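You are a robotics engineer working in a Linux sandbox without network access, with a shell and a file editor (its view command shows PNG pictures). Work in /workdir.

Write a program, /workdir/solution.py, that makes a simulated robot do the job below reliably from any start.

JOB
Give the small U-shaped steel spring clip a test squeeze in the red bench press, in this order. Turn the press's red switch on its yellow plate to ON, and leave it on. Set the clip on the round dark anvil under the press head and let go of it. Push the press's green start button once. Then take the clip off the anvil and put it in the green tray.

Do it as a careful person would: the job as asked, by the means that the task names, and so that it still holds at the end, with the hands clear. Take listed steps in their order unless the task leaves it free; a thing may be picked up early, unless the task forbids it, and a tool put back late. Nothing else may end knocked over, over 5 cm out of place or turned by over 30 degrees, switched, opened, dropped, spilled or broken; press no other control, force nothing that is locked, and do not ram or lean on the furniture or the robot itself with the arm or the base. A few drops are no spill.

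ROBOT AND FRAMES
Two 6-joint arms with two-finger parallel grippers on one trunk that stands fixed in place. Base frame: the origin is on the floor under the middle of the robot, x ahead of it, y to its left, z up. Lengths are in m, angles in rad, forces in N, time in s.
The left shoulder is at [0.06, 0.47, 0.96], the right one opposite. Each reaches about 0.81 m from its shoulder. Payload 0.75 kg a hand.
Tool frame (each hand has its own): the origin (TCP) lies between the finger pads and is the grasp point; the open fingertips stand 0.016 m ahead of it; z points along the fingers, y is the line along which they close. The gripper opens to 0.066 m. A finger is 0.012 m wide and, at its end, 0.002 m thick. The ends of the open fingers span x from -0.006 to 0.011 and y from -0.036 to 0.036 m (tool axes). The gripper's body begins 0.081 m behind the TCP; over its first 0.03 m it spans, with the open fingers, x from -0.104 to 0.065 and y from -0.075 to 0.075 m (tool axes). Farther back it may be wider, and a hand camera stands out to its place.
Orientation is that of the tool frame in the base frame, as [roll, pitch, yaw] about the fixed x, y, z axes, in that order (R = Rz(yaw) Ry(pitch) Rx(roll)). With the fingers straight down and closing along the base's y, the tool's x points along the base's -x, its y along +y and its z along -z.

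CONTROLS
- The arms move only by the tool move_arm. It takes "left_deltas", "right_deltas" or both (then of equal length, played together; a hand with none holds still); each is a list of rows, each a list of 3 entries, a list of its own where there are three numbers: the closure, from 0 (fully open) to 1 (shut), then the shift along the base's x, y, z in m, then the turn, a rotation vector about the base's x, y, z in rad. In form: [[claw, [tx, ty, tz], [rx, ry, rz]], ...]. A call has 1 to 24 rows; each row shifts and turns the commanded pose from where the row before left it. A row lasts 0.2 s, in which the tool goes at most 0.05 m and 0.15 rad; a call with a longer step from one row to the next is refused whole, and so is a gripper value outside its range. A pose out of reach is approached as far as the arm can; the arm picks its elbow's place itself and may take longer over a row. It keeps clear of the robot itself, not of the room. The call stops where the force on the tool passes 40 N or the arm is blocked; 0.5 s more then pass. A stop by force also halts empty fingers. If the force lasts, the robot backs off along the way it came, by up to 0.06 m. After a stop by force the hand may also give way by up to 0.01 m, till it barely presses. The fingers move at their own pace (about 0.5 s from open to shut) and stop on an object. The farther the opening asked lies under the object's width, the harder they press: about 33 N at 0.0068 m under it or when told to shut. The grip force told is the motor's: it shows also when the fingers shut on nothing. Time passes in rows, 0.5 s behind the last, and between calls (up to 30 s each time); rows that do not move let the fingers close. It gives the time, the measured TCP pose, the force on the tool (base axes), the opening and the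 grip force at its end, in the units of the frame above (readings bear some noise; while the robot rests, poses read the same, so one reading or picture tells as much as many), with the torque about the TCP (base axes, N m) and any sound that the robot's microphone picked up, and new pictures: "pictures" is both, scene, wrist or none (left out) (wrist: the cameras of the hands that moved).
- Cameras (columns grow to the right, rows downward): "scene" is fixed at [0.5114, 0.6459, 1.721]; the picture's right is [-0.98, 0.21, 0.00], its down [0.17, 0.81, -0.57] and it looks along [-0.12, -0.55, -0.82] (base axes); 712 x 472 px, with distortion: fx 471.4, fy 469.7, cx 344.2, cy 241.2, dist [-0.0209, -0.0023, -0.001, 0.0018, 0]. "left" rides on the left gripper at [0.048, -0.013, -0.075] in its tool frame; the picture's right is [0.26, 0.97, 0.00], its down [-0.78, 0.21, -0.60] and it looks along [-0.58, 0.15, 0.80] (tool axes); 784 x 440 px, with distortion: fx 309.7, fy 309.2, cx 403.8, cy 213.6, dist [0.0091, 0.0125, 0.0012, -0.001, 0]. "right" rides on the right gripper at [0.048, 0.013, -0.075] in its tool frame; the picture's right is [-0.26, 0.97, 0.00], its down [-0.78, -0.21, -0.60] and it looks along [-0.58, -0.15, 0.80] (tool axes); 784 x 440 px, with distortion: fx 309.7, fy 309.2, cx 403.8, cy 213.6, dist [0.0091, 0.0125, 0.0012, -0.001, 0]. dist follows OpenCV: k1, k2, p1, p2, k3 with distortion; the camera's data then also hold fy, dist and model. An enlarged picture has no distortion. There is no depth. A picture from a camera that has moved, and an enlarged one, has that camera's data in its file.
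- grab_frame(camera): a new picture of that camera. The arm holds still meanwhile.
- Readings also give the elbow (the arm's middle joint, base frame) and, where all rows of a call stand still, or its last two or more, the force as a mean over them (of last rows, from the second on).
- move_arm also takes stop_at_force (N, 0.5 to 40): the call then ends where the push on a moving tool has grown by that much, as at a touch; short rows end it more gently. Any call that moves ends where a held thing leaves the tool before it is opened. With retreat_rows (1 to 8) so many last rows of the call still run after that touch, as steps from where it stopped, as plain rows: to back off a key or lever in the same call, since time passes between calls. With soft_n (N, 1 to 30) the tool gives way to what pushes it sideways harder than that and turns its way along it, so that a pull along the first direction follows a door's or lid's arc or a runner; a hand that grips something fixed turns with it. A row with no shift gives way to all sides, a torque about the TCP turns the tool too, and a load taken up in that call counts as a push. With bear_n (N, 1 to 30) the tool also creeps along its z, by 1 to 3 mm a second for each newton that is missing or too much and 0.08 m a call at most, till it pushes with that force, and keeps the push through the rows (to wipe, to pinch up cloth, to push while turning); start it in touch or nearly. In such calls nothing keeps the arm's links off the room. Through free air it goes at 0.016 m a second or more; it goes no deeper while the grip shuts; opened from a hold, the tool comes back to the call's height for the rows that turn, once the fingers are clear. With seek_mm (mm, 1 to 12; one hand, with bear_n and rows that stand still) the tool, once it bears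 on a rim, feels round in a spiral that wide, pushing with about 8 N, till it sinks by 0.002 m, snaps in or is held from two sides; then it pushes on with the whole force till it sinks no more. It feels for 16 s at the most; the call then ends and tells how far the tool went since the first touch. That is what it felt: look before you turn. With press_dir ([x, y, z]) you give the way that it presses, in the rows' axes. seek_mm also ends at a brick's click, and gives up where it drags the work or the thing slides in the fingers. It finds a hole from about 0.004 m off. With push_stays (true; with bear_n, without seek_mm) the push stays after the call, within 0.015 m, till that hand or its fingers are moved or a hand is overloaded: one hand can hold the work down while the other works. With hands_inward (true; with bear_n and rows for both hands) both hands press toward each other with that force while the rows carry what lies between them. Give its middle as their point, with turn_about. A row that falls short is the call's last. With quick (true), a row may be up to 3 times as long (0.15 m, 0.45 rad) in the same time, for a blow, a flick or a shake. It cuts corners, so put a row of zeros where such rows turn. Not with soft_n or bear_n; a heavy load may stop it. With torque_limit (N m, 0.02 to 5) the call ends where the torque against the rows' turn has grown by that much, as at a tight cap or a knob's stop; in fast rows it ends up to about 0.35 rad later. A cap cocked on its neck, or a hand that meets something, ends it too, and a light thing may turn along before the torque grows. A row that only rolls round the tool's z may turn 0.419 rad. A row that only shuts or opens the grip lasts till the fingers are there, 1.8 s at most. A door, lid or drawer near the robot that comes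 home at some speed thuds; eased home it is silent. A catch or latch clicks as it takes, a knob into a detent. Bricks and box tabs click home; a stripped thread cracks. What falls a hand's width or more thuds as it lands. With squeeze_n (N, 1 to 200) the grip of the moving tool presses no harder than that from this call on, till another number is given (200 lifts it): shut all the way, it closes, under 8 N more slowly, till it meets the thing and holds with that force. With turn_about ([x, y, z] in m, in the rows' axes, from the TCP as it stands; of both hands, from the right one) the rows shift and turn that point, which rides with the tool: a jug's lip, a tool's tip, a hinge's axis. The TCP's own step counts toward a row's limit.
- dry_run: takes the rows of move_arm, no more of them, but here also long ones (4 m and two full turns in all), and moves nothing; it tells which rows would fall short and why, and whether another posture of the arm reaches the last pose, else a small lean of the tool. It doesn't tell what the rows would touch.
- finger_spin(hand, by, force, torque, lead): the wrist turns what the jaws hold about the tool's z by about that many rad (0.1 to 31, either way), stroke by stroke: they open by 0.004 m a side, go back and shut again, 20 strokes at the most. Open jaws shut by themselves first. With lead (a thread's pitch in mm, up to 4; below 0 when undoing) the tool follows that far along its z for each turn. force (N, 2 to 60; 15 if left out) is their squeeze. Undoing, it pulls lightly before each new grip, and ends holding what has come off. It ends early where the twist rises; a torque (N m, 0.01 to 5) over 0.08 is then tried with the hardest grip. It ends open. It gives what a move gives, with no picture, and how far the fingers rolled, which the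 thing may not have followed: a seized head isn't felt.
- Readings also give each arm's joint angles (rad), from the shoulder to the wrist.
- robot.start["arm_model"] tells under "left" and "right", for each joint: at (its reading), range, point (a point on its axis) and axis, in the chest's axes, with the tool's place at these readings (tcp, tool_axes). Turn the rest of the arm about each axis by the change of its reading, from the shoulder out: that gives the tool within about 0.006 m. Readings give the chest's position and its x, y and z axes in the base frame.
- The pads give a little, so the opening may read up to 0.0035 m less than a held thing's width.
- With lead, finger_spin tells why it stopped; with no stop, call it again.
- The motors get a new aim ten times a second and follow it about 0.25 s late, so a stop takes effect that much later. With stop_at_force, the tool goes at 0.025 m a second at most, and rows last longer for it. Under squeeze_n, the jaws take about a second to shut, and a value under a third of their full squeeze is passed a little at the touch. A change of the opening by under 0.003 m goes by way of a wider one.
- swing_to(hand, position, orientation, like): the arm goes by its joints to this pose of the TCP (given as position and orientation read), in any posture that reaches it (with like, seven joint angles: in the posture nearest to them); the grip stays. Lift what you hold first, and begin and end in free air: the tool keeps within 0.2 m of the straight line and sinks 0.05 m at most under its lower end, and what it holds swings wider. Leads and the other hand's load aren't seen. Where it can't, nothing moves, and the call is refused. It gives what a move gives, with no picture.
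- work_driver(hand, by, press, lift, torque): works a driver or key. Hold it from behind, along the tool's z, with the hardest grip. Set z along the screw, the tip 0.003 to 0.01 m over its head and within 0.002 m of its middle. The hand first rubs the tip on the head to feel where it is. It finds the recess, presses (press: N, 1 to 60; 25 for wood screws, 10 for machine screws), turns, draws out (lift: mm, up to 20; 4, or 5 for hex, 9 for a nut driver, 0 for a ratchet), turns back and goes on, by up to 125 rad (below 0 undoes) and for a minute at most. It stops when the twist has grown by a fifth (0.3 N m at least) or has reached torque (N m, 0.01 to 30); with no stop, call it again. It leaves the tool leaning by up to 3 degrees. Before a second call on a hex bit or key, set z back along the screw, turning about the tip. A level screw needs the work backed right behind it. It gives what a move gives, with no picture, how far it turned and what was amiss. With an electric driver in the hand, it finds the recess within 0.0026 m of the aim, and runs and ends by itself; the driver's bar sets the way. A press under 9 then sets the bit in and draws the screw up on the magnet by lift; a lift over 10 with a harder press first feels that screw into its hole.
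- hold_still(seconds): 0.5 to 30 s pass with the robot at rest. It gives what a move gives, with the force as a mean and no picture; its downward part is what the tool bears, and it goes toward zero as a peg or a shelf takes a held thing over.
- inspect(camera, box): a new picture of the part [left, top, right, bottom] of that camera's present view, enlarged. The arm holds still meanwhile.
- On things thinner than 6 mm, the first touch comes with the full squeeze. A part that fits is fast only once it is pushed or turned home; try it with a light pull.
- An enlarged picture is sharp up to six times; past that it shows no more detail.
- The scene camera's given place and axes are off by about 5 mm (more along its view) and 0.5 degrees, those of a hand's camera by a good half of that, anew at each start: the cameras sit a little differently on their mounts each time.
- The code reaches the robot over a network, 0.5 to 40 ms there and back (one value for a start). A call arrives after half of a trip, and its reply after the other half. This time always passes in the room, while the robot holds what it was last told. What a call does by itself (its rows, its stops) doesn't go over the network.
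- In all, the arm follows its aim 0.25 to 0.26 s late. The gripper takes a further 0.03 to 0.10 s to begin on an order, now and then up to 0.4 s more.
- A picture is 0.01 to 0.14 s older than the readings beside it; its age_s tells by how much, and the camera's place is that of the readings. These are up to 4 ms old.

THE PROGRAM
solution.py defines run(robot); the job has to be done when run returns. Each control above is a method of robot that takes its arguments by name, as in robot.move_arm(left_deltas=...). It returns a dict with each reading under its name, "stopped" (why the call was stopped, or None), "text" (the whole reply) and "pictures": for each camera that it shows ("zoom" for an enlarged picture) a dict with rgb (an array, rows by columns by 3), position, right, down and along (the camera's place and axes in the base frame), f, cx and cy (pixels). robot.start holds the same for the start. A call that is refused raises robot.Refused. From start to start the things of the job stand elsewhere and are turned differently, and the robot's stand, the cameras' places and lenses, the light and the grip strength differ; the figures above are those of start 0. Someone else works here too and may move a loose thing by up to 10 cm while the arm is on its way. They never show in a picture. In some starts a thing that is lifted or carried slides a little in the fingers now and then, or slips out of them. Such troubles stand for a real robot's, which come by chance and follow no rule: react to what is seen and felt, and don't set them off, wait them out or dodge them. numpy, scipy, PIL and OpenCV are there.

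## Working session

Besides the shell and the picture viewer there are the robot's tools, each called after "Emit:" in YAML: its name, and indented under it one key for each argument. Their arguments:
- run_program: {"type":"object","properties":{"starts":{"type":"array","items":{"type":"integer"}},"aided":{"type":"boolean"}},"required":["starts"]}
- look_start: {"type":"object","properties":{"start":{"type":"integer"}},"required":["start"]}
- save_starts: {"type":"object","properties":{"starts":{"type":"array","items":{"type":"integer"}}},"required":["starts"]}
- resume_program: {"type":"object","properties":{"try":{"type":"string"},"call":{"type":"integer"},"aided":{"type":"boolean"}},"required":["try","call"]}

Start 0 reads:
clock: 0.0
left_position: [0.2819, 0.0717, 1.1148]
left_orientation: [3.129, -0.005, 3.14]
left_ft_force: [1.1, -1.1, 0.1]
left_ft_torque: [-0.01, 0.03, 0.0]
left_gripper_width: 0.0661
left_grasp_force: 0.0
left_joint angles: [1.063, 0.422, 0.0, 0.791, 0.0, 1.943, 1.061]
left_elbow: [0.1454, 0.3139, 1.209]
right_position: [0.2598, -0.1289, 1.1154]
right_orientation: [-3.133, -0.005, -3.14]
right_ft_force: [-0.4, -0.6, 0.1]
right_ft_torque: [-0.03, -0.04, -0.01]
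right_gripper_width: 0.066
right_grasp_force: 0.1
right_joint angles: [1.04, 0.155, 0.0, 1.189, 0.0, 1.81, 1.038]
right_elbow: [0.1156, -0.3797, 1.2491]
chest position: [0.0001, -0.0, 0.9599]
chest axes: [[1.0, -0.0002, 0.0], [0.0002, 1.0, 0.0], [0.0, 0.0, 1.0]]
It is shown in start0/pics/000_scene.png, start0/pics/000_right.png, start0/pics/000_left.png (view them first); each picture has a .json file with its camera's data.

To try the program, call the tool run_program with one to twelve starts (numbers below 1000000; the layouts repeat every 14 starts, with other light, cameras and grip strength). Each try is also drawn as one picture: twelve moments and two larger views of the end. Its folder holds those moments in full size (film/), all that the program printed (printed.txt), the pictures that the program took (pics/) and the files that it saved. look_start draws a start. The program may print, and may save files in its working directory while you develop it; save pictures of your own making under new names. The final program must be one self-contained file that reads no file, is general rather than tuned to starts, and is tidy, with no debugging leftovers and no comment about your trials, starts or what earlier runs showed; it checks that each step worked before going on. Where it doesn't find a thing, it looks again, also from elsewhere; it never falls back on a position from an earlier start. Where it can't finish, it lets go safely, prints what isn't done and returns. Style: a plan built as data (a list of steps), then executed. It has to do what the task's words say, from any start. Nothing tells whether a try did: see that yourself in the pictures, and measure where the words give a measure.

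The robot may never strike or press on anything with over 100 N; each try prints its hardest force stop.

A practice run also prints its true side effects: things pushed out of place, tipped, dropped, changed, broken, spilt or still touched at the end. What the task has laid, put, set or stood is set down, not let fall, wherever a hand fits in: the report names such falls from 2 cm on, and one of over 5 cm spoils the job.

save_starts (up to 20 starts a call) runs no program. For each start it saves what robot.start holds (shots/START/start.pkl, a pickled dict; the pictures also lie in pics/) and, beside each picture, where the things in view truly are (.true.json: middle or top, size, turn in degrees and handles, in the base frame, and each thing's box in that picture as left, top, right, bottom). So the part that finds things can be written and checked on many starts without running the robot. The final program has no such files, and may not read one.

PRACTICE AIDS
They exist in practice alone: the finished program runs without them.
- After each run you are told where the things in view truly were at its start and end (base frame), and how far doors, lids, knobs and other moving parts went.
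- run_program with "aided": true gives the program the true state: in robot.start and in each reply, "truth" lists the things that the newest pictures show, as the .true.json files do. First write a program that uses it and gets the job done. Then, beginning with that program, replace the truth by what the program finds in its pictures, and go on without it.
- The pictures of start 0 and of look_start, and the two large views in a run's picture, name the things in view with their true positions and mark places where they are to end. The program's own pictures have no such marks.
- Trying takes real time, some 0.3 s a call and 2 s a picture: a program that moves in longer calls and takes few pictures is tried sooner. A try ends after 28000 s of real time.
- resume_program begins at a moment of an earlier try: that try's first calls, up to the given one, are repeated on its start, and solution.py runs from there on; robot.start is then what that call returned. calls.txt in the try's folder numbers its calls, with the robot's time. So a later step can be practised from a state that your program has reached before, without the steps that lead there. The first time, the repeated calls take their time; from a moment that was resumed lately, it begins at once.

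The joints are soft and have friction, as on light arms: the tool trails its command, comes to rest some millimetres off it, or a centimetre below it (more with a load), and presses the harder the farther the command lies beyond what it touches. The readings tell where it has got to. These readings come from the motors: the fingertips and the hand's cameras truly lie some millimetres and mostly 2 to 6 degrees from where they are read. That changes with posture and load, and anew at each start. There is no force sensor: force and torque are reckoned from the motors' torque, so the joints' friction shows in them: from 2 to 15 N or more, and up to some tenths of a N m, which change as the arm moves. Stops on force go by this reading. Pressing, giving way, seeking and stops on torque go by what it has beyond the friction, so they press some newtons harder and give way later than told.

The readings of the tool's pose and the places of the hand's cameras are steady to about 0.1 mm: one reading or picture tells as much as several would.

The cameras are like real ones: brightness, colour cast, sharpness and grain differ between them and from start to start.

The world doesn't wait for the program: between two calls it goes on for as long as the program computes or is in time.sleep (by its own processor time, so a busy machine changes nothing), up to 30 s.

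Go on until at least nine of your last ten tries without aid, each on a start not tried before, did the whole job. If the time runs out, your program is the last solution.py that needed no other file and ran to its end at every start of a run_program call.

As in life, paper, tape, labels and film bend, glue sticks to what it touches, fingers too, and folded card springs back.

```bash
cd /workdir; ls -laR . | head -50; cat start0/pics/*.json; python3 -V; nproc; free -g
```

```text
.:
total 16
drwxr-xr-x  4 agent agent 4096 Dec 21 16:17 .
drwxr-xr-x 22 root  root  4096 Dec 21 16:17 ..
drwxr-xr-x  2 agent agent 4096 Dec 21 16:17 pics
drwxr-xr-x  3 agent agent 4096 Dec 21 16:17 start0

./pics:
total 8
drwxr-xr-x 2 agent agent 4096 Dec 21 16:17 .
drwxr-xr-x 4 agent agent 4096 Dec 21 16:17 ..

./start0:
total 12
drwxr-xr-x 3 agent agent 4096 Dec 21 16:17 .
drwxr-xr-x 4 agent agent 4096 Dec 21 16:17 ..
drwxr-xr-x 2 agent agent 4096 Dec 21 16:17 pics

./start0/pics:
total 1200
drwxr-xr-x 2 agent agent   4096 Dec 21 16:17 .
drwxr-xr-x 3 agent agent   4096 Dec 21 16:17 ..
-rw-r--r-- 1 agent agent    272 Jan  1  1970 000_left.json
-rw-r--r-- 1 agent agent 390144 Jan  1  1970 000_left.png
-rw-r--r-- 1 agent agent    276 Jan  1  1970 000_right.json
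-rw-r--r-- 1 agent agent 399449 Jan  1  1970 000_right.png
-rw-r--r-- 1 agent agent    274 Jan  1  1970 000_scene.json
-rw-r--r-- 1 agent agent 409659 Jan  1  1970 000_scene.png
{"position": [0.2339, 0.058, 1.189], "right": [-0.2562, 0.9666, 0.013], "down": [0.7785, 0.1984, 0.5955], "along": [0.5729, 0.1628, -0.8032], "f": 309.7, "cx": 403.8, "cy": 213.6, "fy": 309.2, "dist": [0.0091, 0.0125, 0.0012, -0.001, 0], "model": "radial", "age_s": 0.026}{"position": [0.2111, -0.116, 1.1902], "right": [0.2535, 0.9673, -0.009], "down": [0.7789, -0.1986, 0.5949], "along": [0.5736, -0.1578, -0.8038], "f": 309.7, "cx": 403.8, "cy": 213.6, "fy": 309.2, "dist": [0.0091, 0.0125, 0.0012, -0.001, 0], "model": "radial", "age_s": 0.038}{"position": [0.5114, 0.6459, 1.721], "right": [-0.9775, 0.211, 0.0], "down": [0.174, 0.8058, -0.5661], "along": [-0.1195, -0.5534, -0.8243], "f": 471.4, "cx": 344.2, "cy": 241.2, "fy": 469.7, "dist": [-0.0209, -0.0023, -0.001, 0.0018, 0], "model": "radial", "age_s": 0.052}Python 3.13.15
2
               total        used        free      shared  buff/cache   available
Mem:               3           0           3           0           0           3
Swap:              0           0           0
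```

View /workdir/start0/pics/000_scene.png

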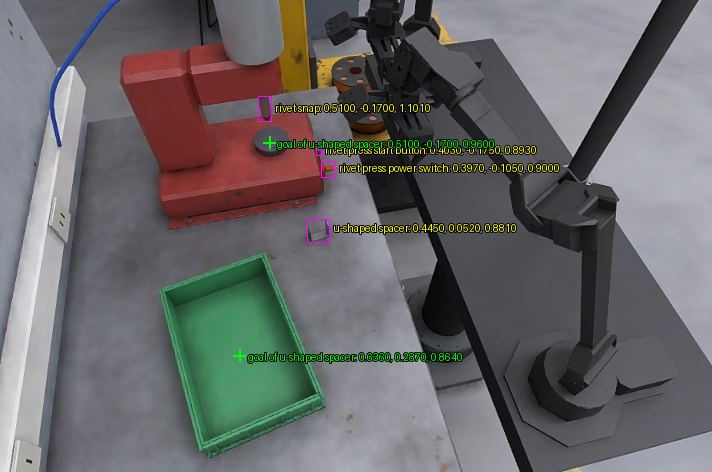

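View /workdir/start0/pics/000_right.png

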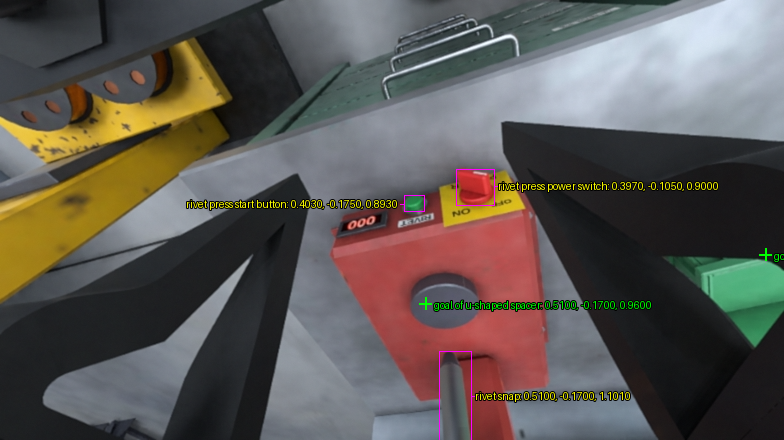

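View /workdir/start0/pics/000_left.png

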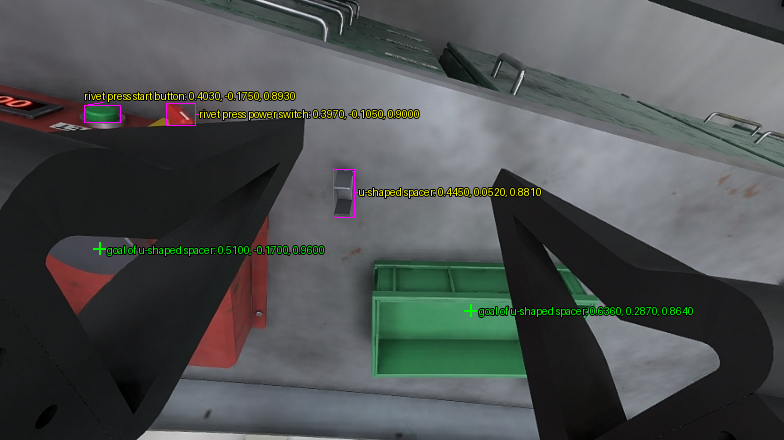

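Emit:
save_starts:
  starts: [0,1,2,3,4,5,6,7,8,9,10,11,12,13,14,15,16,17,18,19]

```text
shots/0: start.pkl, pics/000_scene.true.json, pics/000_right.true.json, pics/000_left.true.json
shots/1: start.pkl, pics/000_scene.true.json, pics/000_right.true.json, pics/000_left.true.json
shots/2: start.pkl, pics/000_scene.true.json, pics/000_right.true.json, pics/000_left.true.json
shots/3: start.pkl, pics/000_scene.true.json, pics/000_right.true.json, pics/000_left.true.json
shots/4: start.pkl, pics/000_scene.true.json, pics/000_right.true.json, pics/000_left.true.json
shots/5: start.pkl, pics/000_scene.true.json, pics/000_right.true.json, pics/000_left.true.json
shots/6: start.pkl, pics/000_scene.true.json, pics/000_right.true.json, pics/000_left.true.json
shots/7: start.pkl, pics/000_scene.true.json, pics/000_right.true.json, pics/000_left.true.json
shots/8: start.pkl, pics/000_scene.true.json, pics/000_right.true.json, pics/000_left.true.json
shots/9: start.pkl, pics/000_scene.true.json, pics/000_right.true.json, pics/000_left.true.json
shots/10: start.pkl, pics/000_scene.true.json, pics/000_right.true.json, pics/000_left.true.json
shots/11: start.pkl, pics/000_scene.true.json, pics/000_right.true.json, pics/000_left.true.json
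shots/12: start.pkl, pics/000_scene.true.json, pics/000_right.true.json, pics/000_left.true.json
shots/13: start.pkl, pics/000_scene.true.json, pics/000_right.true.json, pics/000_left.true.json
shots/14: start.pkl, pics/000_scene.true.json, pics/000_right.true.json, pics/000_left.true.json
shots/15: start.pkl, pics/000_scene.true.json, pics/000_right.true.json, pics/000_left.true.json
shots/16: start.pkl, pics/000_scene.true.json, pics/000_right.true.json, pics/000_left.true.json
shots/17: start.pkl, pics/000_scene.true.json, pics/000_right.true.json, pics/000_left.true.json
shots/18: start.pkl, pics/000_scene.true.json, pics/000_right.true.json, pics/000_left.true.json
shots/19: start.pkl, pics/000_scene.true.json, pics/000_right.true.json, pics/000_left.true.json
```

```bash
cd /workdir; ls shots/0 shots/0/pics; cat shots/0/pics/*.true.json; python3 -c "
import pickle
d=pickle.load(open('shots/0/start.pkl','rb'))
for k,v in d.items():
    if k=='pictures':
        for c,p in v.items(): print(c,{a:(b if a!='rgb' else b.shape) for a,b in p.items()})
    else: print(k,repr(v))
"; pip list 2>/dev/null
```

```text
shots/0:
pics
start.pkl

shots/0/pics:
000_left.json
000_left.png
000_left.true.json
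000_right.json
000_right.png
000_right.true.json
000_scene.json
000_scene.png
000_scene.true.json
{"time_s": 0.0, "things": [{"name": "rivet press power switch", "centre": [0.397, -0.105, 0.9], "handles": [[0.388, -0.105, 0.9]], "moves": "turns", "axis": [1.0, 0.0, 0.0], "pivot": [0.41, -0.105, 0.9], "now": 0.0, "shut_open": [0.0, 90.0], "box": [166, 103, 195, 125]}, {"name": "u-shaped spacer", "centre": [0.445, 0.052, 0.881], "size": [0.018, 0.044, 0.042], "yaw": 97.0, "tilt": 0, "foot_top_z": [0.86, 0.902], "box": [333, 169, 354, 217]}, {"name": "rivet anvil", "top": [0.51, -0.17, 0.96], "size": [0.15, 0.06], "yaw": -90.0}, {"name": "rivet press start button", "centre": [0.403, -0.175, 0.893], "handles": [[0.398, -0.175, 0.893]], "moves": "slides", "axis": [1.0, 0.0, 0.0], "now": -0.0, "shut_open": [0.0, 0.004], "box": [84, 105, 120, 122]}, {"name": "kit tray", "top": [0.636, 0.287, 0.864], "size": [0.284, 0.184], "yaw": 101.0}, {"name": "rivet snap", "centre": [0.51, -0.17, 1.101], "moves": "slides", "axis": [0.0, 0.0, -1.0], "now": 0.0, "shut_open": [0.0, 0.054]}]}{"time_s": 0.0, "things": [{"name": "rivet press power switch", "centre": [0.397, -0.105, 0.9], "handles": [[0.388, -0.105, 0.9]], "moves": "turns", "axis": [1.0, 0.0, 0.0], "pivot": [0.41, -0.105, 0.9], "now": 0.0, "shut_open": [0.0, 90.0], "box": [456, 169, 494, 205]}, {"name": "u-shaped spacer", "centre": [0.445, 0.052, 0.881], "size": [0.018, 0.044, 0.042], "yaw": 97.0, "tilt": 0, "foot_top_z": [0.86, 0.902]}, {"name": "rivet anvil", "top": [0.51, -0.17, 0.96], "size": [0.15, 0.06], "yaw": -90.0}, {"name": "rivet press start button", "centre": [0.403, -0.175, 0.893], "handles": [[0.398, -0.175, 0.893]], "moves": "slides", "axis": [1.0, 0.0, 0.0], "now": -0.0, "shut_open": [0.0, 0.004], "box": [404, 195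, 424, 211]}, {"name": "kit tray", "top": [0.636, 0.287, 0.864], "size": [0.284, 0.184], "yaw": 101.0}, {"name": "rivet snap", "centre": [0.51, -0.17, 1.101], "moves": "slides", "axis": [0.0, 0.0, -1.0], "now": 0.0, "shut_open": [0.0, 0.054], "box": [439, 351, 471, 442]}]}{"time_s": 0.0, "things": [{"name": "rivet press power switch", "centre": [0.397, -0.105, 0.9], "handles": [[0.388, -0.105, 0.9]], "moves": "turns", "axis": [1.0, 0.0, 0.0], "pivot": [0.41, -0.105, 0.9], "now": 0.0, "shut_open": [0.0, 90.0], "box": [321, 161, 335, 177]}, {"name": "u-shaped spacer", "centre": [0.445, 0.052, 0.881], "size": [0.018, 0.044, 0.042], "yaw": 97.0, "tilt": 0, "foot_top_z": [0.86, 0.902], "box": [307, 219, 329, 242]}, {"name": "rivet anvil", "top": [0.51, -0.17, 0.96], "size": [0.15, 0.06], "yaw": -90.0}, {"name": "rivet press start button", "centre": [0.403, -0.175, 0.893], "handles": [[0.398, -0.175, 0.893]], "moves": "slides", "axis": [1.0, 0.0, 0.0], "now": -0.0, "shut_open": [0.0, 0.004], "box": [316, 145, 321, 155]}, {"name": "kit tray", "top": [0.636, 0.287, 0.864], "size": [0.284, 0.184], "yaw": 101.0}, {"name": "rivet snap", "centre": [0.51, -0.17, 1.101], "moves": "slides", "axis": [0.0, 0.0, -1.0], "now": 0.0, "shut_open": [0.0, 0.054], "box": [258, 96, 271, 121]}]}stopped None
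text 'clock: 0.0\nleft_position: [0.2819, 0.0717, 1.1148]\nleft_orientation: [3.129, -0.005, 3.14]\nleft_ft_force: [1.1, -1.1, 0.1]\nleft_ft_torque: [-0.01, 0.03, 0.0]\nleft_gripper_width: 0.0661\nleft_grasp_force: 0.0\nleft_joint angles: [1.063, 0.422, 0.0, 0.791, 0.0, 1.943, 1.061]\nleft_elbow: [0.1454, 0.3139, 1.209]\nright_position: [0.2598, -0.1289, 1.1154]\nright_orientation: [-3.133, -0.005, -3.14]\nright_ft_force: [-0.4, -0.6, 0.1]\nright_ft_torque: [-0.03, -0.04, -0.01]\nright_gripper_width: 0.066\nright_grasp_force: 0.1\nright_joint angles: [1.04, 0.155, 0.0, 1.189, 0.0, 1.81, 1.038]\nright_elbow: [0.1156, -0.3797, 1.2491]\nchest position: [0.0001, -0.0, 0.9599]\nchest axes: [[1.0, -0.0002, 0.0], [0.0002, 1.0, 0.0], [0.0, 0.0, 1.0]]'
clock 0.0
left_position [0.2819, 0.0717, 1.1148]
left_orientation [3.129, -0.005, 3.14]
left_ft_force [1.1, -1.1, 0.1]
left_ft_torque [-0.01, 0.03, 0.0]
left_gripper_width 0.0661
left_grasp_force 0.0
left_joint angles [1.063, 0.422, 0.0, 0.791, 0.0, 1.943, 1.061]
left_elbow [0.1454, 0.3139, 1.209]
right_position [0.2598, -0.1289, 1.1154]
right_orientation [-3.133, -0.005, -3.14]
right_ft_force [-0.4, -0.6, 0.1]
right_ft_torque [-0.03, -0.04, -0.01]
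right_gripper_width 0.066
right_grasp_force 0.1
right_joint angles [1.04, 0.155, 0.0, 1.189, 0.0, 1.81, 1.038]
right_elbow [0.1156, -0.3797, 1.2491]
chest position [0.0001, -0.0, 0.9599]
chest axes [[1.0, -0.0002, 0.0], [0.0002, 1.0, 0.0], [0.0, 0.0, 1.0]]
scene {'position': array([0.5114, 0.6459, 1.721 ]), 'right': array([-0.9775,  0.211 ,  0.    ]), 'down': array([ 0.174 ,  0.8058, -0.5661]), 'along': array([-0.1195, -0.5534, -0.8243]), 'f': 471.4, 'cx': 344.2, 'cy': 241.2, 'fy': 469.7, 'dist': array([-0.0209, -0.0023, -0.001 ,  0.0018,  0.    ]), 'model': 'radial', 'age_s': 0.052, 'rgb': (472, 712, 3)}
right {'position': array([ 0.2111, -0.116 ,  1.1902]), 'right': array([ 0.2535,  0.9673, -0.009 ]), 'down': array([ 0.7789, -0.1986,  0.5949]), 'along': array([ 0.5736, -0.1578, -0.8038]), 'f': 309.7, 'cx': 403.8, 'cy': 213.6, 'fy': 309.2, 'dist': array([ 0.0091,  0.0125,  0.0012, -0.001 ,  0.    ]), 'model': 'radial', 'age_s': 0.038, 'rgb': (440, 784, 3)}
left {'position': array([0.2339, 0.058 , 1.189 ]), 'right': array([-0.2562,  0.9666,  0.013 ]), 'down': array([0.7785, 0.1984, 0.5955]), 'along': array([ 0.5729,  0.1628, -0.8032]), 'f': 309.7, 'cx': 403.8, 'cy': 213.6, 'fy': 309.2, 'dist': array([ 0.0091,  0.0125,  0.0012, -0.001 ,  0.    ]), 'model': 'radial', 'age_s': 0.026, 'rgb': (440, 784, 3)}
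arm_model {'left': {'at': [1.06343, 0.42237, 0.0, 0.79029, -0.00035, 1.94203, 1.06168], 'range': [[-3.05433, 3.05433], [-1.81514, 1.22173], [0.0, 0.0], [0.03491, 3.10669], [-3.05433, 3.05433], [-1.8326, 2.19911], [-3.05433, 3.05433]], 'point': [[0.06, 0.47, -0.0481], [0.06, 0.47, 0.0], [0.06, 0.47, 0.0], [0.1461, 0.315, 0.2492], [0.2372, 0.1513, 0.3193], [0.2827, 0.0695, 0.3544], [0.282, 0.0707, 0.2497]], 'axis': [[0.0, 0.0, -1.0], [0.874, 0.4859, 0.0], [0.0, 0.0, 0.0], [0.874, 0.4859, 0.0], [-0.4551, 0.8185, -0.3506], [0.8739, 0.486, 0.0004], [0.006, -0.0116, 0.9999]], 'slides': [False, False, False, False, False, False, False], 'tcp': [0.2816, 0.0718, 0.1547], 'tool_axes': [[-1.0, 0.0007, 0.0052], [0.0008, 0.9999, 0.0116], [-0.0052, 0.0116, -0.9999]]}, 'right': {'at': [1.04057, 0.15499, 0.0, 1.1877, 0.00035, 1.80921, 1.03865], 'range': [[-3.05433, 3.05433], [-1.81514, 1.22173], [0.0, 0.0], [0.03491, 3.10669], [-3.05433, 3.05433], [-1.8326, 2.19911], [-3.05433, 3.05433]], 'point': [[0.06, -0.47, -0.048], [0.06, -0.47, 0.0], [0.06, -0.47, 0.0], [0.1132, -0.3793, 0.2872], [0.2117, -0.2112, 0.3324], [0.261, -0.1272, 0.355], [0.2604, -0.1281, 0.2503]], 'axis': [[0.0, 0.0, 1.0], [-0.8627, 0.5057, 0.0], [0.0, 0.0, 0.0], [-0.8627, 0.5057, 0.0], [0.4926, 0.8404, 0.226], [-0.8628, 0.5056, 0.0004], [-0.0056, -0.0087, -0.9999]], 'slides': [False, False, False, False, False, False, False], 'tcp': [0.2599, -0.1289, 0.1553], 'tool_axes': [[-1.0, -0.0013, 0.0048], [-0.0013, 1.0, -0.0087], [-0.0048, -0.0087, -1.0]]}}
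```

```bash
cd /workdir; cat > /tmp/ls.py <<'E'
import json,pickle,glob
import numpy as np
from PIL import Image, ImageDraw
for s in range(20):
    d=pickle.load(open(f'shots/{s}/start.pkl','rb'))
    T={}
    for c in ('scene','left','right'):
        for t in json.load(open(f'shots/{s}/pics/000_{c}.true.json'))['things']: T.setdefault(t['name'],t)
    print('---',s,'L',d['left_position'],'R',d['right_position'],'chest',d['chest position'],d['chest axes'][0],'cam',d['pictures']['scene']['position'],d['pictures']['scene']['along'], d['pictures']['scene']['f'])
    for n,t in T.items():
        print('   ',n,{k:v for k,v in t.items() if k not in('name','box','moves','shut_open')})
for cam in ('scene','left','right'):
  for part in range(2):
    ims=[Image.open(f'shots/{s}/pics/000_{cam}.png').convert('RGB') for s in range(part*9,part*9+9)]
    w,h=ims[0].size
    M=Image.new('RGB',(w*3,h*3))
    for i,im in enumerate(ims):
        ImageDraw.Draw(im).text((5,5),str(part*9+i),fill=(255,255,0))
        M.paste(im,((i%3)*w,(i//3)*h))
    M.save(f'/tmp/m_{cam}_{part}.png')
E
python3 /tmp/ls.py
```

```text
--- 0 L [0.2819, 0.0717, 1.1148] R [0.2598, -0.1289, 1.1154] chest [0.0001, -0.0, 0.9599] [1.0, -0.0002, 0.0] cam [0.5114 0.6459 1.721 ] [-0.1195 -0.5534 -0.8243] 471.4
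    rivet press power switch {'centre': [0.397, -0.105, 0.9], 'handles': [[0.388, -0.105, 0.9]], 'axis': [1.0, 0.0, 0.0], 'pivot': [0.41, -0.105, 0.9], 'now': 0.0}
    u-shaped spacer {'centre': [0.445, 0.052, 0.881], 'size': [0.018, 0.044, 0.042], 'yaw': 97.0, 'tilt': 0, 'foot_top_z': [0.86, 0.902]}
    rivet anvil {'top': [0.51, -0.17, 0.96], 'size': [0.15, 0.06], 'yaw': -90.0}
    rivet press start button {'centre': [0.403, -0.175, 0.893], 'handles': [[0.398, -0.175, 0.893]], 'axis': [1.0, 0.0, 0.0], 'now': -0.0}
    kit tray {'top': [0.636, 0.287, 0.864], 'size': [0.284, 0.184], 'yaw': 101.0}
    rivet snap {'centre': [0.51, -0.17, 1.101], 'axis': [0.0, 0.0, -1.0], 'now': 0.0}
--- 1 L [0.2748, 0.2243, 1.1677] R [0.3005, -0.4701, 1.1582] chest [0.0001, -0.0001, 0.96] [1.0, 0.0, 0.0] cam [-0.565   0.6267  2.0287] [ 0.63   -0.3387 -0.6989] 641.4
    rivet press power switch {'centre': [0.297, 0.045, 0.9], 'handles': [[0.288, 0.045, 0.9]], 'axis': [1.0, 0.0, 0.0], 'pivot': [0.31, 0.045, 0.9], 'now': 0.0}
    u-shaped spacer {'centre': [0.321, 0.19, 0.881], 'size': [0.018, 0.044, 0.042], 'yaw': 40.0, 'tilt': 0, 'foot_top_z': [0.86, 0.902]}
    rivet anvil {'top': [0.41, -0.02, 0.96], 'size': [0.15, 0.06], 'yaw': -90.0}
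    rivet press start button {'centre': [0.303, -0.025, 0.893], 'handles': [[0.298, -0.025, 0.893]], 'axis': [1.0, 0.0, 0.0], 'now': -0.0}
    kit tray {'top': [0.565, 0.517, 0.864], 'size': [0.284, 0.184], 'yaw': -57.0}
    rivet snap {'centre': [0.41, -0.02, 1.101], 'axis': [0.0, 0.0, -1.0], 'now': 0.0}
--- 2 L [0.3084, 0.1755, 1.1161] R [0.2758, -0.0893, 1.1151] chest [-0.0, -0.0002, 0.9598] [1.0, -0.0002, 0.0] cam [ 0.4932 -1.014   2.1771] [-0.0996  0.6994 -0.7077] 641.4
    rivet press power switch {'centre': [0.397, -0.055, 0.9], 'handles': [[0.388, -0.055, 0.9]], 'axis': [1.0, 0.0, 0.0], 'pivot': [0.41, -0.055, 0.9], 'now': 0.0}
    u-shaped spacer {'centre': [0.366, 0.217, 0.881], 'size': [0.018, 0.044, 0.042], 'yaw': 48.0, 'tilt': 0, 'foot_top_z': [0.86, 0.902]}
    rivet anvil {'top': [0.51, -0.12, 0.96], 'size': [0.15, 0.06], 'yaw': -90.0}
    rivet press start button {'centre': [0.403, -0.125, 0.893], 'handles': [[0.398, -0.125, 0.893]], 'axis': [1.0, 0.0, 0.0], 'now': -0.0}
    kit tray {'top': [0.608, 0.451, 0.864], 'size': [0.284, 0.184], 'yaw': 104.0}
    rivet snap {'centre': [0.51, -0.12, 1.101], 'axis': [0.0, 0.0, -1.0], 'now': 0.0}
--- 3 L [0.3012, 0.1873, 1.1157] R [0.2837, -0.0605, 1.115] chest [-0.0001, -0.0001, 0.9601] [1.0, 0.0, 0.0] cam [0.555  0.7878 1.8374] [-0.0748 -0.5172 -0.8526] 476.9
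    rivet press power switch {'centre': [0.397, -0.005, 0.9], 'handles': [[0.388, -0.005, 0.9]], 'axis': [1.0, 0.0, 0.0], 'pivot': [0.41, -0.005, 0.9], 'now': 0.0}
    u-shaped spacer {'centre': [0.521, 0.214, 0.881], 'size': [0.018, 0.044, 0.042], 'yaw': -163.0, 'tilt': 0, 'foot_top_z': [0.86, 0.902]}
    rivet anvil {'top': [0.51, -0.07, 0.96], 'size': [0.15, 0.06], 'yaw': -90.0}
    rivet press start button {'centre': [0.403, -0.075, 0.893], 'handles': [[0.398, -0.075, 0.893]], 'axis': [1.0, 0.0, 0.0], 'now': -0.0}
    kit tray {'top': [0.725, 0.442, 0.864], 'size': [0.284, 0.184], 'yaw': -122.0}
    rivet snap {'centre': [0.51, -0.07, 1.101], 'axis': [0.0, 0.0, -1.0], 'now': 0.0}
--- 4 L [0.3968, 0.4694, 1.113] R [0.2156, -0.1942, 1.1166] chest [-0.0, -0.0002, 0.96] [1.0, -0.0002, 0.0] cam [0.475  0.733  1.6714] [-0.1227 -0.6833 -0.7198] 523.8
    rivet press power switch {'centre': [0.297, -0.155, 0.9], 'handles': [[0.288, -0.155, 0.9]], 'axis': [1.0, 0.0, 0.0], 'pivot': [0.31, -0.155, 0.9], 'now': 0.0}
    u-shaped spacer {'centre': [0.384, 0.006, 0.881], 'size': [0.018, 0.044, 0.042], 'yaw': 113.0, 'tilt': 0, 'foot_top_z': [0.86, 0.902]}
    rivet anvil {'top': [0.41, -0.22, 0.96], 'size': [0.15, 0.06], 'yaw': -90.0}
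    rivet press start button {'centre': [0.303, -0.225, 0.893], 'handles': [[0.298, -0.225, 0.893]], 'axis': [1.0, 0.0, 0.0], 'now': -0.0}
    kit tray {'top': [0.576, 0.252, 0.864], 'size': [0.284, 0.184], 'yaw': -167.0}
    rivet snap {'centre': [0.41, -0.22, 1.101], 'axis': [0.0, 0.0, -1.0], 'now': 0.0}
    oil dip pot {'centre': [0.649, 0.6, 0.905], 'size': [0.124, 0.121, 0.09], 'yaw': -90.0, 'tilt': 0, 'foot_top_z': [0.86, 0.95]}
    paint rag {'centre': [0.323, 0.822, 0.878], 'corners': [[0.352, 0.972, 0.863], [0.306, 0.954, 0.867], [0.242, 0.78, 0.865], [0.363, 0.713, 0.878]], 'top_z': 0.917}
--- 5 L [0.2837, 0.0629, 1.1142] R [0.2911, -0.2021, 1.1158] chest [-0.0001, -0.0001, 0.96] [1.0, 0.0, 0.0] cam [0.6079 1.2065 1.6796] [-0.0484 -0.8271 -0.56  ] 641.4
    rivet press power switch {'centre': [0.497, -0.155, 0.9], 'handles': [[0.488, -0.155, 0.9]], 'axis': [1.0, 0.0, 0.0], 'pivot': [0.51, -0.155, 0.9], 'now': 0.0}
    u-shaped spacer {'centre': [0.531, 0.148, 0.881], 'size': [0.018, 0.044, 0.042], 'yaw': -107.0, 'tilt': 0, 'foot_top_z': [0.86, 0.902]}
    rivet anvil {'top': [0.61, -0.22, 0.96], 'size': [0.15, 0.06], 'yaw': -90.0}
    rivet press start button {'centre': [0.503, -0.225, 0.893], 'handles': [[0.498, -0.225, 0.893]], 'axis': [1.0, 0.0, 0.0], 'now': -0.0}
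    kit tray {'top': [0.77, 0.347, 0.864], 'size': [0.284, 0.184], 'yaw': -114.0}
    rivet snap {'centre': [0.61, -0.22, 1.101], 'axis': [0.0, 0.0, -1.0], 'now': 0.0}
--- 6 L [0.2595, 0.1302, 1.1155] R [0.2795, -0.08, 1.1143] chest [-0.0001, -0.0001, 0.9599] [1.0, 0.0, 0.0] cam [0.5248 0.9974 2.0173] [-0.0519 -0.6318 -0.7734] 641.4
    rivet press power switch {'centre': [0.397, -0.005, 0.9], 'handles': [[0.388, -0.005, 0.9]], 'axis': [1.0, 0.0, 0.0], 'pivot': [0.41, -0.005, 0.9], 'now': 0.0}
    u-shaped spacer {'centre': [0.358, 0.127, 0.881], 'size': [0.018, 0.044, 0.042], 'yaw': 81.0, 'tilt': 0, 'foot_top_z': [0.86, 0.902]}
    rivet anvil {'top': [0.51, -0.07, 0.96], 'size': [0.15, 0.06], 'yaw': -90.0}
    rivet press start button {'centre': [0.403, -0.075, 0.893], 'handles': [[0.398, -0.075, 0.893]], 'axis': [1.0, 0.0, 0.0], 'now': -0.0}
    kit tray {'top': [0.719, 0.298, 0.864], 'size': [0.284, 0.184], 'yaw': -138.0}
    rivet snap {'centre': [0.51, -0.07, 1.101], 'axis': [0.0, 0.0, -1.0], 'now': 0.0}
--- 7 L [0.2815, 0.0725, 1.1142] R [0.2825, -0.2142, 1.162] chest [0.0, -0.0, 0.9599] [1.0, -0.0002, 0.0] cam [0.371  0.7187 1.6613] [ 0.032  -0.6741 -0.7379] 501.8
    rivet press power switch {'centre': [0.397, -0.155, 0.9], 'handles': [[0.388, -0.155, 0.9]], 'axis': [1.0, 0.0, 0.0], 'pivot': [0.41, -0.155, 0.9], 'now': 0.0}
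    u-shaped spacer {'centre': [0.561, -0.056, 0.881], 'size': [0.018, 0.044, 0.042], 'yaw': 70.0, 'tilt': 0, 'foot_top_z': [0.86, 0.902]}
    rivet anvil {'top': [0.51, -0.22, 0.96], 'size': [0.15, 0.06], 'yaw': -90.0}
    rivet press start button {'centre': [0.403, -0.225, 0.893], 'handles': [[0.398, -0.225, 0.893]], 'axis': [1.0, 0.0, 0.0], 'now': -0.0}
    kit tray {'top': [0.631, 0.297, 0.864], 'size': [0.284, 0.184], 'yaw': 175.0}
    rivet snap {'centre': [0.51, -0.22, 1.101], 'axis': [0.0, 0.0, -1.0], 'now': 0.0}
--- 8 L [0.309, 0.1732, 1.1362] R [0.2795, -0.0765, 1.1149] chest [-0.0, -0.0001, 0.9601] [1.0, 0.0, 0.0] cam [0.2683 1.0374 1.4942] [ 0.1675 -0.7838 -0.598 ] 513.7
    rivet press power switch {'centre': [0.447, -0.005, 0.9], 'handles': [[0.438, -0.005, 0.9]], 'axis': [1.0, 0.0, 0.0], 'pivot': [0.46, -0.005, 0.9], 'now': 0.0}
    u-shaped spacer {'centre': [0.46, 0.218, 0.881], 'size': [0.018, 0.044, 0.042], 'yaw': -1.0, 'tilt': 0, 'foot_top_z': [0.86, 0.902]}
    rivet anvil {'top': [0.56, -0.07, 0.96], 'size': [0.15, 0.06], 'yaw': -90.0}
    rivet press start button {'centre': [0.453, -0.075, 0.893], 'handles': [[0.448, -0.075, 0.893]], 'axis': [1.0, 0.0, 0.0], 'now': -0.0}
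    kit tray {'top': [0.604, 0.487, 0.864], 'size': [0.284, 0.184], 'yaw': -116.0}
    rivet snap {'centre': [0.56, -0.07, 1.101], 'axis': [0.0, 0.0, -1.0], 'now': 0.0}
--- 9 L [0.2655, 0.118, 1.1155] R [0.2631, -0.1221, 1.1158] chest [0.0, 0.0001, 0.96] [1.0, -0.0002, 0.0] cam [0.5181 0.7085 1.7986] [-0.0521 -0.5653 -0.8232] 496.2
    rivet press power switch {'centre': [0.397, -0.055, 0.9], 'handles': [[0.388, -0.055, 0.9]], 'axis': [1.0, 0.0, 0.0], 'pivot': [0.41, -0.055, 0.9], 'now': 0.0}
    u-shaped spacer {'centre': [0.458, 0.084, 0.881], 'size': [0.018, 0.044, 0.042], 'yaw': 132.0, 'tilt': 0, 'foot_top_z': [0.86, 0.902]}
    rivet anvil {'top': [0.51, -0.12, 0.96], 'size': [0.15, 0.06], 'yaw': -90.0}
    rivet press start button {'centre': [0.403, -0.125, 0.893], 'handles': [[0.398, -0.125, 0.893]], 'axis': [1.0, 0.0, 0.0], 'now': -0.0}
    kit tray {'top': [0.737, 0.316, 0.864], 'size': [0.284, 0.184], 'yaw': 146.0}
    rivet snap {'centre': [0.51, -0.12, 1.101], 'axis': [0.0, 0.0, -1.0], 'now': 0.0}
--- 10 L [0.2829, 0.0656, 1.1146] R [0.3035, -0.1833, 1.1158] chest [-0.0001, -0.0001, 0.96] [1.0, 0.0, 0.0] cam [0.5785 0.8049 1.6582] [-0.0805 -0.6986 -0.711 ] 471.0
    rivet press power switch {'centre': [0.397, -0.155, 0.9], 'handles': [[0.388, -0.155, 0.9]], 'axis': [1.0, 0.0, 0.0], 'pivot': [0.41, -0.155, 0.9], 'now': 0.0}
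    u-shaped spacer {'centre': [0.38, 0.179, 0.881], 'size': [0.018, 0.044, 0.042], 'yaw': -69.0, 'tilt': 0, 'foot_top_z': [0.86, 0.902]}
    rivet anvil {'top': [0.51, -0.22, 0.96], 'size': [0.15, 0.06], 'yaw': -90.0}
    rivet press start button {'centre': [0.403, -0.225, 0.893], 'handles': [[0.398, -0.225, 0.893]], 'axis': [1.0, 0.0, 0.0], 'now': -0.0}
    kit tray {'top': [0.757, 0.294, 0.864], 'size': [0.284, 0.184], 'yaw': -54.0}
    rivet snap {'centre': [0.51, -0.22, 1.101], 'axis': [0.0, 0.0, -1.0], 'now': 0.0}
--- 11 L [0.2745, 0.0958, 1.1144] R [0.2671, -0.1134, 1.1155] chest [-0.0001, -0.0001, 0.9599] [1.0, -0.0002, 0.0] cam [ 0.1656 -0.5223  1.7391] [ 0.1793  0.6566 -0.7326] 534.6
    rivet press power switch {'centre': [0.397, -0.105, 0.9], 'handles': [[0.388, -0.105, 0.9]], 'axis': [1.0, 0.0, 0.0], 'pivot': [0.41, -0.105, 0.9], 'now': 0.0}
    u-shaped spacer {'centre': [0.563, 0.146, 0.881], 'size': [0.018, 0.044, 0.042], 'yaw': -26.0, 'tilt': 0, 'foot_top_z': [0.86, 0.902]}
    rivet anvil {'top': [0.51, -0.17, 0.96], 'size': [0.15, 0.06], 'yaw': -90.0}
    rivet press start button {'centre': [0.403, -0.175, 0.893], 'handles': [[0.398, -0.175, 0.893]], 'axis': [1.0, 0.0, 0.0], 'now': -0.0}
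    kit tray {'top': [0.773, 0.32, 0.864], 'size': [0.284, 0.184], 'yaw': 0.0}
    rivet snap {'centre': [0.51, -0.17, 1.101], 'axis': [0.0, 0.0, -1.0], 'now': 0.0}
--- 12 L [0.2861, 0.0505, 1.1139] R [0.3186, -0.2718, 1.1169] chest [0.0001, -0.0001, 0.96] [1.0, 0.0, 0.0] cam [0.4333 0.6078 1.6742] [-0.0744 -0.6112 -0.788 ] 480.2
    rivet press power switch {'centre': [0.397, -0.155, 0.9], 'handles': [[0.388, -0.155, 0.9]], 'axis': [1.0, 0.0, 0.0], 'pivot': [0.41, -0.155, 0.9], 'now': 0.0}
    u-shaped spacer {'centre': [0.508, -0.041, 0.881], 'size': [0.018, 0.044, 0.042], 'yaw': -50.0, 'tilt': 0, 'foot_top_z': [0.86, 0.902]}
    rivet anvil {'top': [0.51, -0.22, 0.96], 'size': [0.15, 0.06], 'yaw': -90.0}
    rivet press start button {'centre': [0.403, -0.225, 0.893], 'handles': [[0.398, -0.225, 0.893]], 'axis': [1.0, 0.0, 0.0], 'now': -0.0}
    kit tray {'top': [0.544, 0.201, 0.864], 'size': [0.284, 0.184], 'yaw': 51.0}
    rivet snap {'centre': [0.51, -0.22, 1.101], 'axis': [0.0, 0.0, -1.0], 'now': 0.0}
--- 13 L [0.2709, 0.1056, 1.1147] R [0.269, -0.1091, 1.1153] chest [-0.0, 0.0, 0.9599] [1.0, -0.0002, 0.0] cam [0.2121 0.8611 1.5723] [ 0.1864 -0.7272 -0.6606] 553.2
    rivet press power switch {'centre': [0.397, -0.055, 0.9], 'handles': [[0.388, -0.055, 0.9]], 'axis': [1.0, 0.0, 0.0], 'pivot': [0.41, -0.055, 0.9], 'now': 0.0}
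    u-shaped spacer {'centre': [0.362, 0.175, 0.881], 'size': [0.018, 0.044, 0.042], 'yaw': -116.0, 'tilt': 0, 'foot_top_z': [0.86, 0.902]}
    rivet anvil {'top': [0.51, -0.12, 0.96], 'size': [0.15, 0.06], 'yaw': -90.0}
    rivet press start button {'centre': [0.403, -0.125, 0.893], 'handles': [[0.398, -0.125, 0.893]], 'axis': [1.0, 0.0, 0.0], 'now': -0.0}
    kit tray {'top': [0.64, 0.369, 0.864], 'size': [0.284, 0.184], 'yaw': 97.0}
    rivet snap {'centre': [0.51, -0.12, 1.101], 'axis': [0.0, 0.0, -1.0], 'now': 0.0}
--- 14 L [0.2824, 0.0688, 1.1142] R [0.2945, -0.1973, 1.1161] chest [-0.0001, 0.0, 0.9601] [1.0, 0.0, 0.0] cam [0.4659 1.2242 2.2184] [-0.0609 -0.6637 -0.7456] 641.4
    rivet press power switch {'centre': [0.397, -0.105, 0.9], 'handles': [[0.388, -0.105, 0.9]], 'axis': [1.0, 0.0, 0.0], 'pivot': [0.41, -0.105, 0.9], 'now': 0.0}
    u-shaped spacer {'centre': [0.445, 0.052, 0.881], 'size': [0.018, 0.044, 0.042], 'yaw': 97.0, 'tilt': 0, 'foot_top_z': [0.86, 0.902]}
    rivet anvil {'top': [0.51, -0.17, 0.96], 'size': [0.15, 0.06], 'yaw': -90.0}
    rivet press start button {'centre': [0.403, -0.175, 0.893], 'handles': [[0.398, -0.175, 0.893]], 'axis': [1.0, 0.0, 0.0], 'now': -0.0}
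    kit tray {'top': [0.636, 0.287, 0.864], 'size': [0.284, 0.184], 'yaw': 101.0}
    rivet snap {'centre': [0.51, -0.17, 1.101], 'axis': [0.0, 0.0, -1.0], 'now': 0.0}
--- 15 L [0.2981, 0.2939, 1.1166] R [0.3005, -0.4697, 1.1582] chest [0.0001, 0.0002, 0.96] [1.0, 0.0, 0.0] cam [-0.4606  0.5232  1.6447] [ 0.7397 -0.3404 -0.5805] 568.4
    rivet press power switch {'centre': [0.297, 0.045, 0.9], 'handles': [[0.288, 0.045, 0.9]], 'axis': [1.0, 0.0, 0.0], 'pivot': [0.31, 0.045, 0.9], 'now': 0.0}
    u-shaped spacer {'centre': [0.321, 0.19, 0.881], 'size': [0.018, 0.044, 0.042], 'yaw': 40.0, 'tilt': 0, 'foot_top_z': [0.86, 0.902]}
    rivet anvil {'top': [0.41, -0.02, 0.96], 'size': [0.15, 0.06], 'yaw': -90.0}
    rivet press start button {'centre': [0.303, -0.025, 0.893], 'handles': [[0.298, -0.025, 0.893]], 'axis': [1.0, 0.0, 0.0], 'now': -0.0}
    kit tray {'top': [0.565, 0.517, 0.864], 'size': [0.284, 0.184], 'yaw': -57.0}
    rivet snap {'centre': [0.41, -0.02, 1.101], 'axis': [0.0, 0.0, -1.0], 'now': 0.0}
--- 16 L [0.3066, 0.1789, 1.1164] R [0.2801, -0.0764, 1.1151] chest [0.0, -0.0001, 0.9599] [1.0, 0.0, 0.0] cam [ 0.2972 -0.527   1.5901] [-0.0309  0.7452 -0.6662] 484.6
    rivet press power switch {'centre': [0.397, -0.055, 0.9], 'handles': [[0.388, -0.055, 0.9]], 'axis': [1.0, 0.0, 0.0], 'pivot': [0.41, -0.055, 0.9], 'now': 0.0}
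    u-shaped spacer {'centre': [0.366, 0.217, 0.881], 'size': [0.018, 0.044, 0.042], 'yaw': 48.0, 'tilt': 0, 'foot_top_z': [0.86, 0.902]}
    rivet anvil {'top': [0.51, -0.12, 0.96], 'size': [0.15, 0.06], 'yaw': -90.0}
    rivet press start button {'centre': [0.403, -0.125, 0.893], 'handles': [[0.398, -0.125, 0.893]], 'axis': [1.0, 0.0, 0.0], 'now': -0.0}
    kit tray {'top': [0.608, 0.451, 0.864], 'size': [0.284, 0.184], 'yaw': 104.0}
    rivet snap {'centre': [0.51, -0.12, 1.101], 'axis': [0.0, 0.0, -1.0], 'now': 0.0}
--- 17 L [0.2881, 0.2068, 1.1159] R [0.276, -0.0888, 1.1153] chest [0.0001, -0.0001, 0.9601] [1.0, -0.0002, 0.0] cam [0.1977 1.3035 1.7721] [ 0.1648 -0.7912 -0.589 ] 641.4
    rivet press power switch {'centre': [0.397, -0.005, 0.9], 'handles': [[0.388, -0.005, 0.9]], 'axis': [1.0, 0.0, 0.0], 'pivot': [0.41, -0.005, 0.9], 'now': 0.0}
    u-shaped spacer {'centre': [0.521, 0.214, 0.881], 'size': [0.018, 0.044, 0.042], 'yaw': -164.0, 'tilt': 0, 'foot_top_z': [0.86, 0.902]}
    rivet anvil {'top': [0.51, -0.07, 0.96], 'size': [0.15, 0.06], 'yaw': -90.0}
    rivet press start button {'centre': [0.403, -0.075, 0.893], 'handles': [[0.398, -0.075, 0.893]], 'axis': [1.0, 0.0, 0.0], 'now': -0.0}
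    kit tray {'top': [0.725, 0.442, 0.864], 'size': [0.284, 0.184], 'yaw': -122.0}
    rivet snap {'centre': [0.51, -0.07, 1.101], 'axis': [0.0, 0.0, -1.0], 'now': 0.0}
--- 18 L [0.3004, 0.4699, 1.1576] R [0.2183, -0.1907, 1.1656] chest [-0.0001, -0.0001, 0.9599] [1.0, -0.0002, 0.0] cam [-0.2211 -0.4799  1.4863] [ 0.6009  0.5913 -0.5378] 544.4
    rivet press power switch {'centre': [0.297, -0.155, 0.9], 'handles': [[0.288, -0.155, 0.9]], 'axis': [1.0, 0.0, 0.0], 'pivot': [0.31, -0.155, 0.9], 'now': 0.0}
    u-shaped spacer {'centre': [0.384, 0.006, 0.881], 'size': [0.018, 0.044, 0.042], 'yaw': 113.0, 'tilt': 0, 'foot_top_z': [0.86, 0.902]}
    rivet anvil {'top': [0.41, -0.22, 0.96], 'size': [0.15, 0.06], 'yaw': -90.0}
    rivet press start button {'centre': [0.303, -0.225, 0.893], 'handles': [[0.298, -0.225, 0.893]], 'axis': [1.0, 0.0, 0.0], 'now': -0.0}
    kit tray {'top': [0.576, 0.252, 0.864], 'size': [0.284, 0.184], 'yaw': -167.0}
    rivet snap {'centre': [0.41, -0.22, 1.101], 'axis': [0.0, 0.0, -1.0], 'now': 0.0}
    paint rag {'centre': [0.323, 0.822, 0.878], 'corners': [[0.352, 0.972, 0.863], [0.306, 0.954, 0.867], [0.242, 0.78, 0.865], [0.363, 0.713, 0.878]], 'top_z': 0.917}
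--- 19 L [0.2723, 0.1018, 1.1147] R [0.2894, -0.2049, 1.116] chest [-0.0001, -0.0001, 0.96] [1.0, -0.0002, 0.0] cam [0.2516 0.6909 1.7136] [ 0.251  -0.59   -0.7674] 520.5
    rivet press power switch {'centre': [0.497, -0.155, 0.9], 'handles': [[0.488, -0.155, 0.9]], 'axis': [1.0, 0.0, 0.0], 'pivot': [0.51, -0.155, 0.9], 'now': 0.0}
    u-shaped spacer {'centre': [0.531, 0.148, 0.881], 'size': [0.018, 0.044, 0.042], 'yaw': -107.0, 'tilt': 0, 'foot_top_z': [0.86, 0.902]}
    rivet anvil {'top': [0.61, -0.22, 0.96], 'size': [0.15, 0.06], 'yaw': -90.0}
    rivet press start button {'centre': [0.503, -0.225, 0.893], 'handles': [[0.498, -0.225, 0.893]], 'axis': [1.0, 0.0, 0.0], 'now': -0.0}
    kit tray {'top': [0.77, 0.347, 0.864], 'size': [0.284, 0.184], 'yaw': -114.0}
    rivet snap {'centre': [0.61, -0.22, 1.101], 'axis': [0.0, 0.0, -1.0], 'now': 0.0}
```

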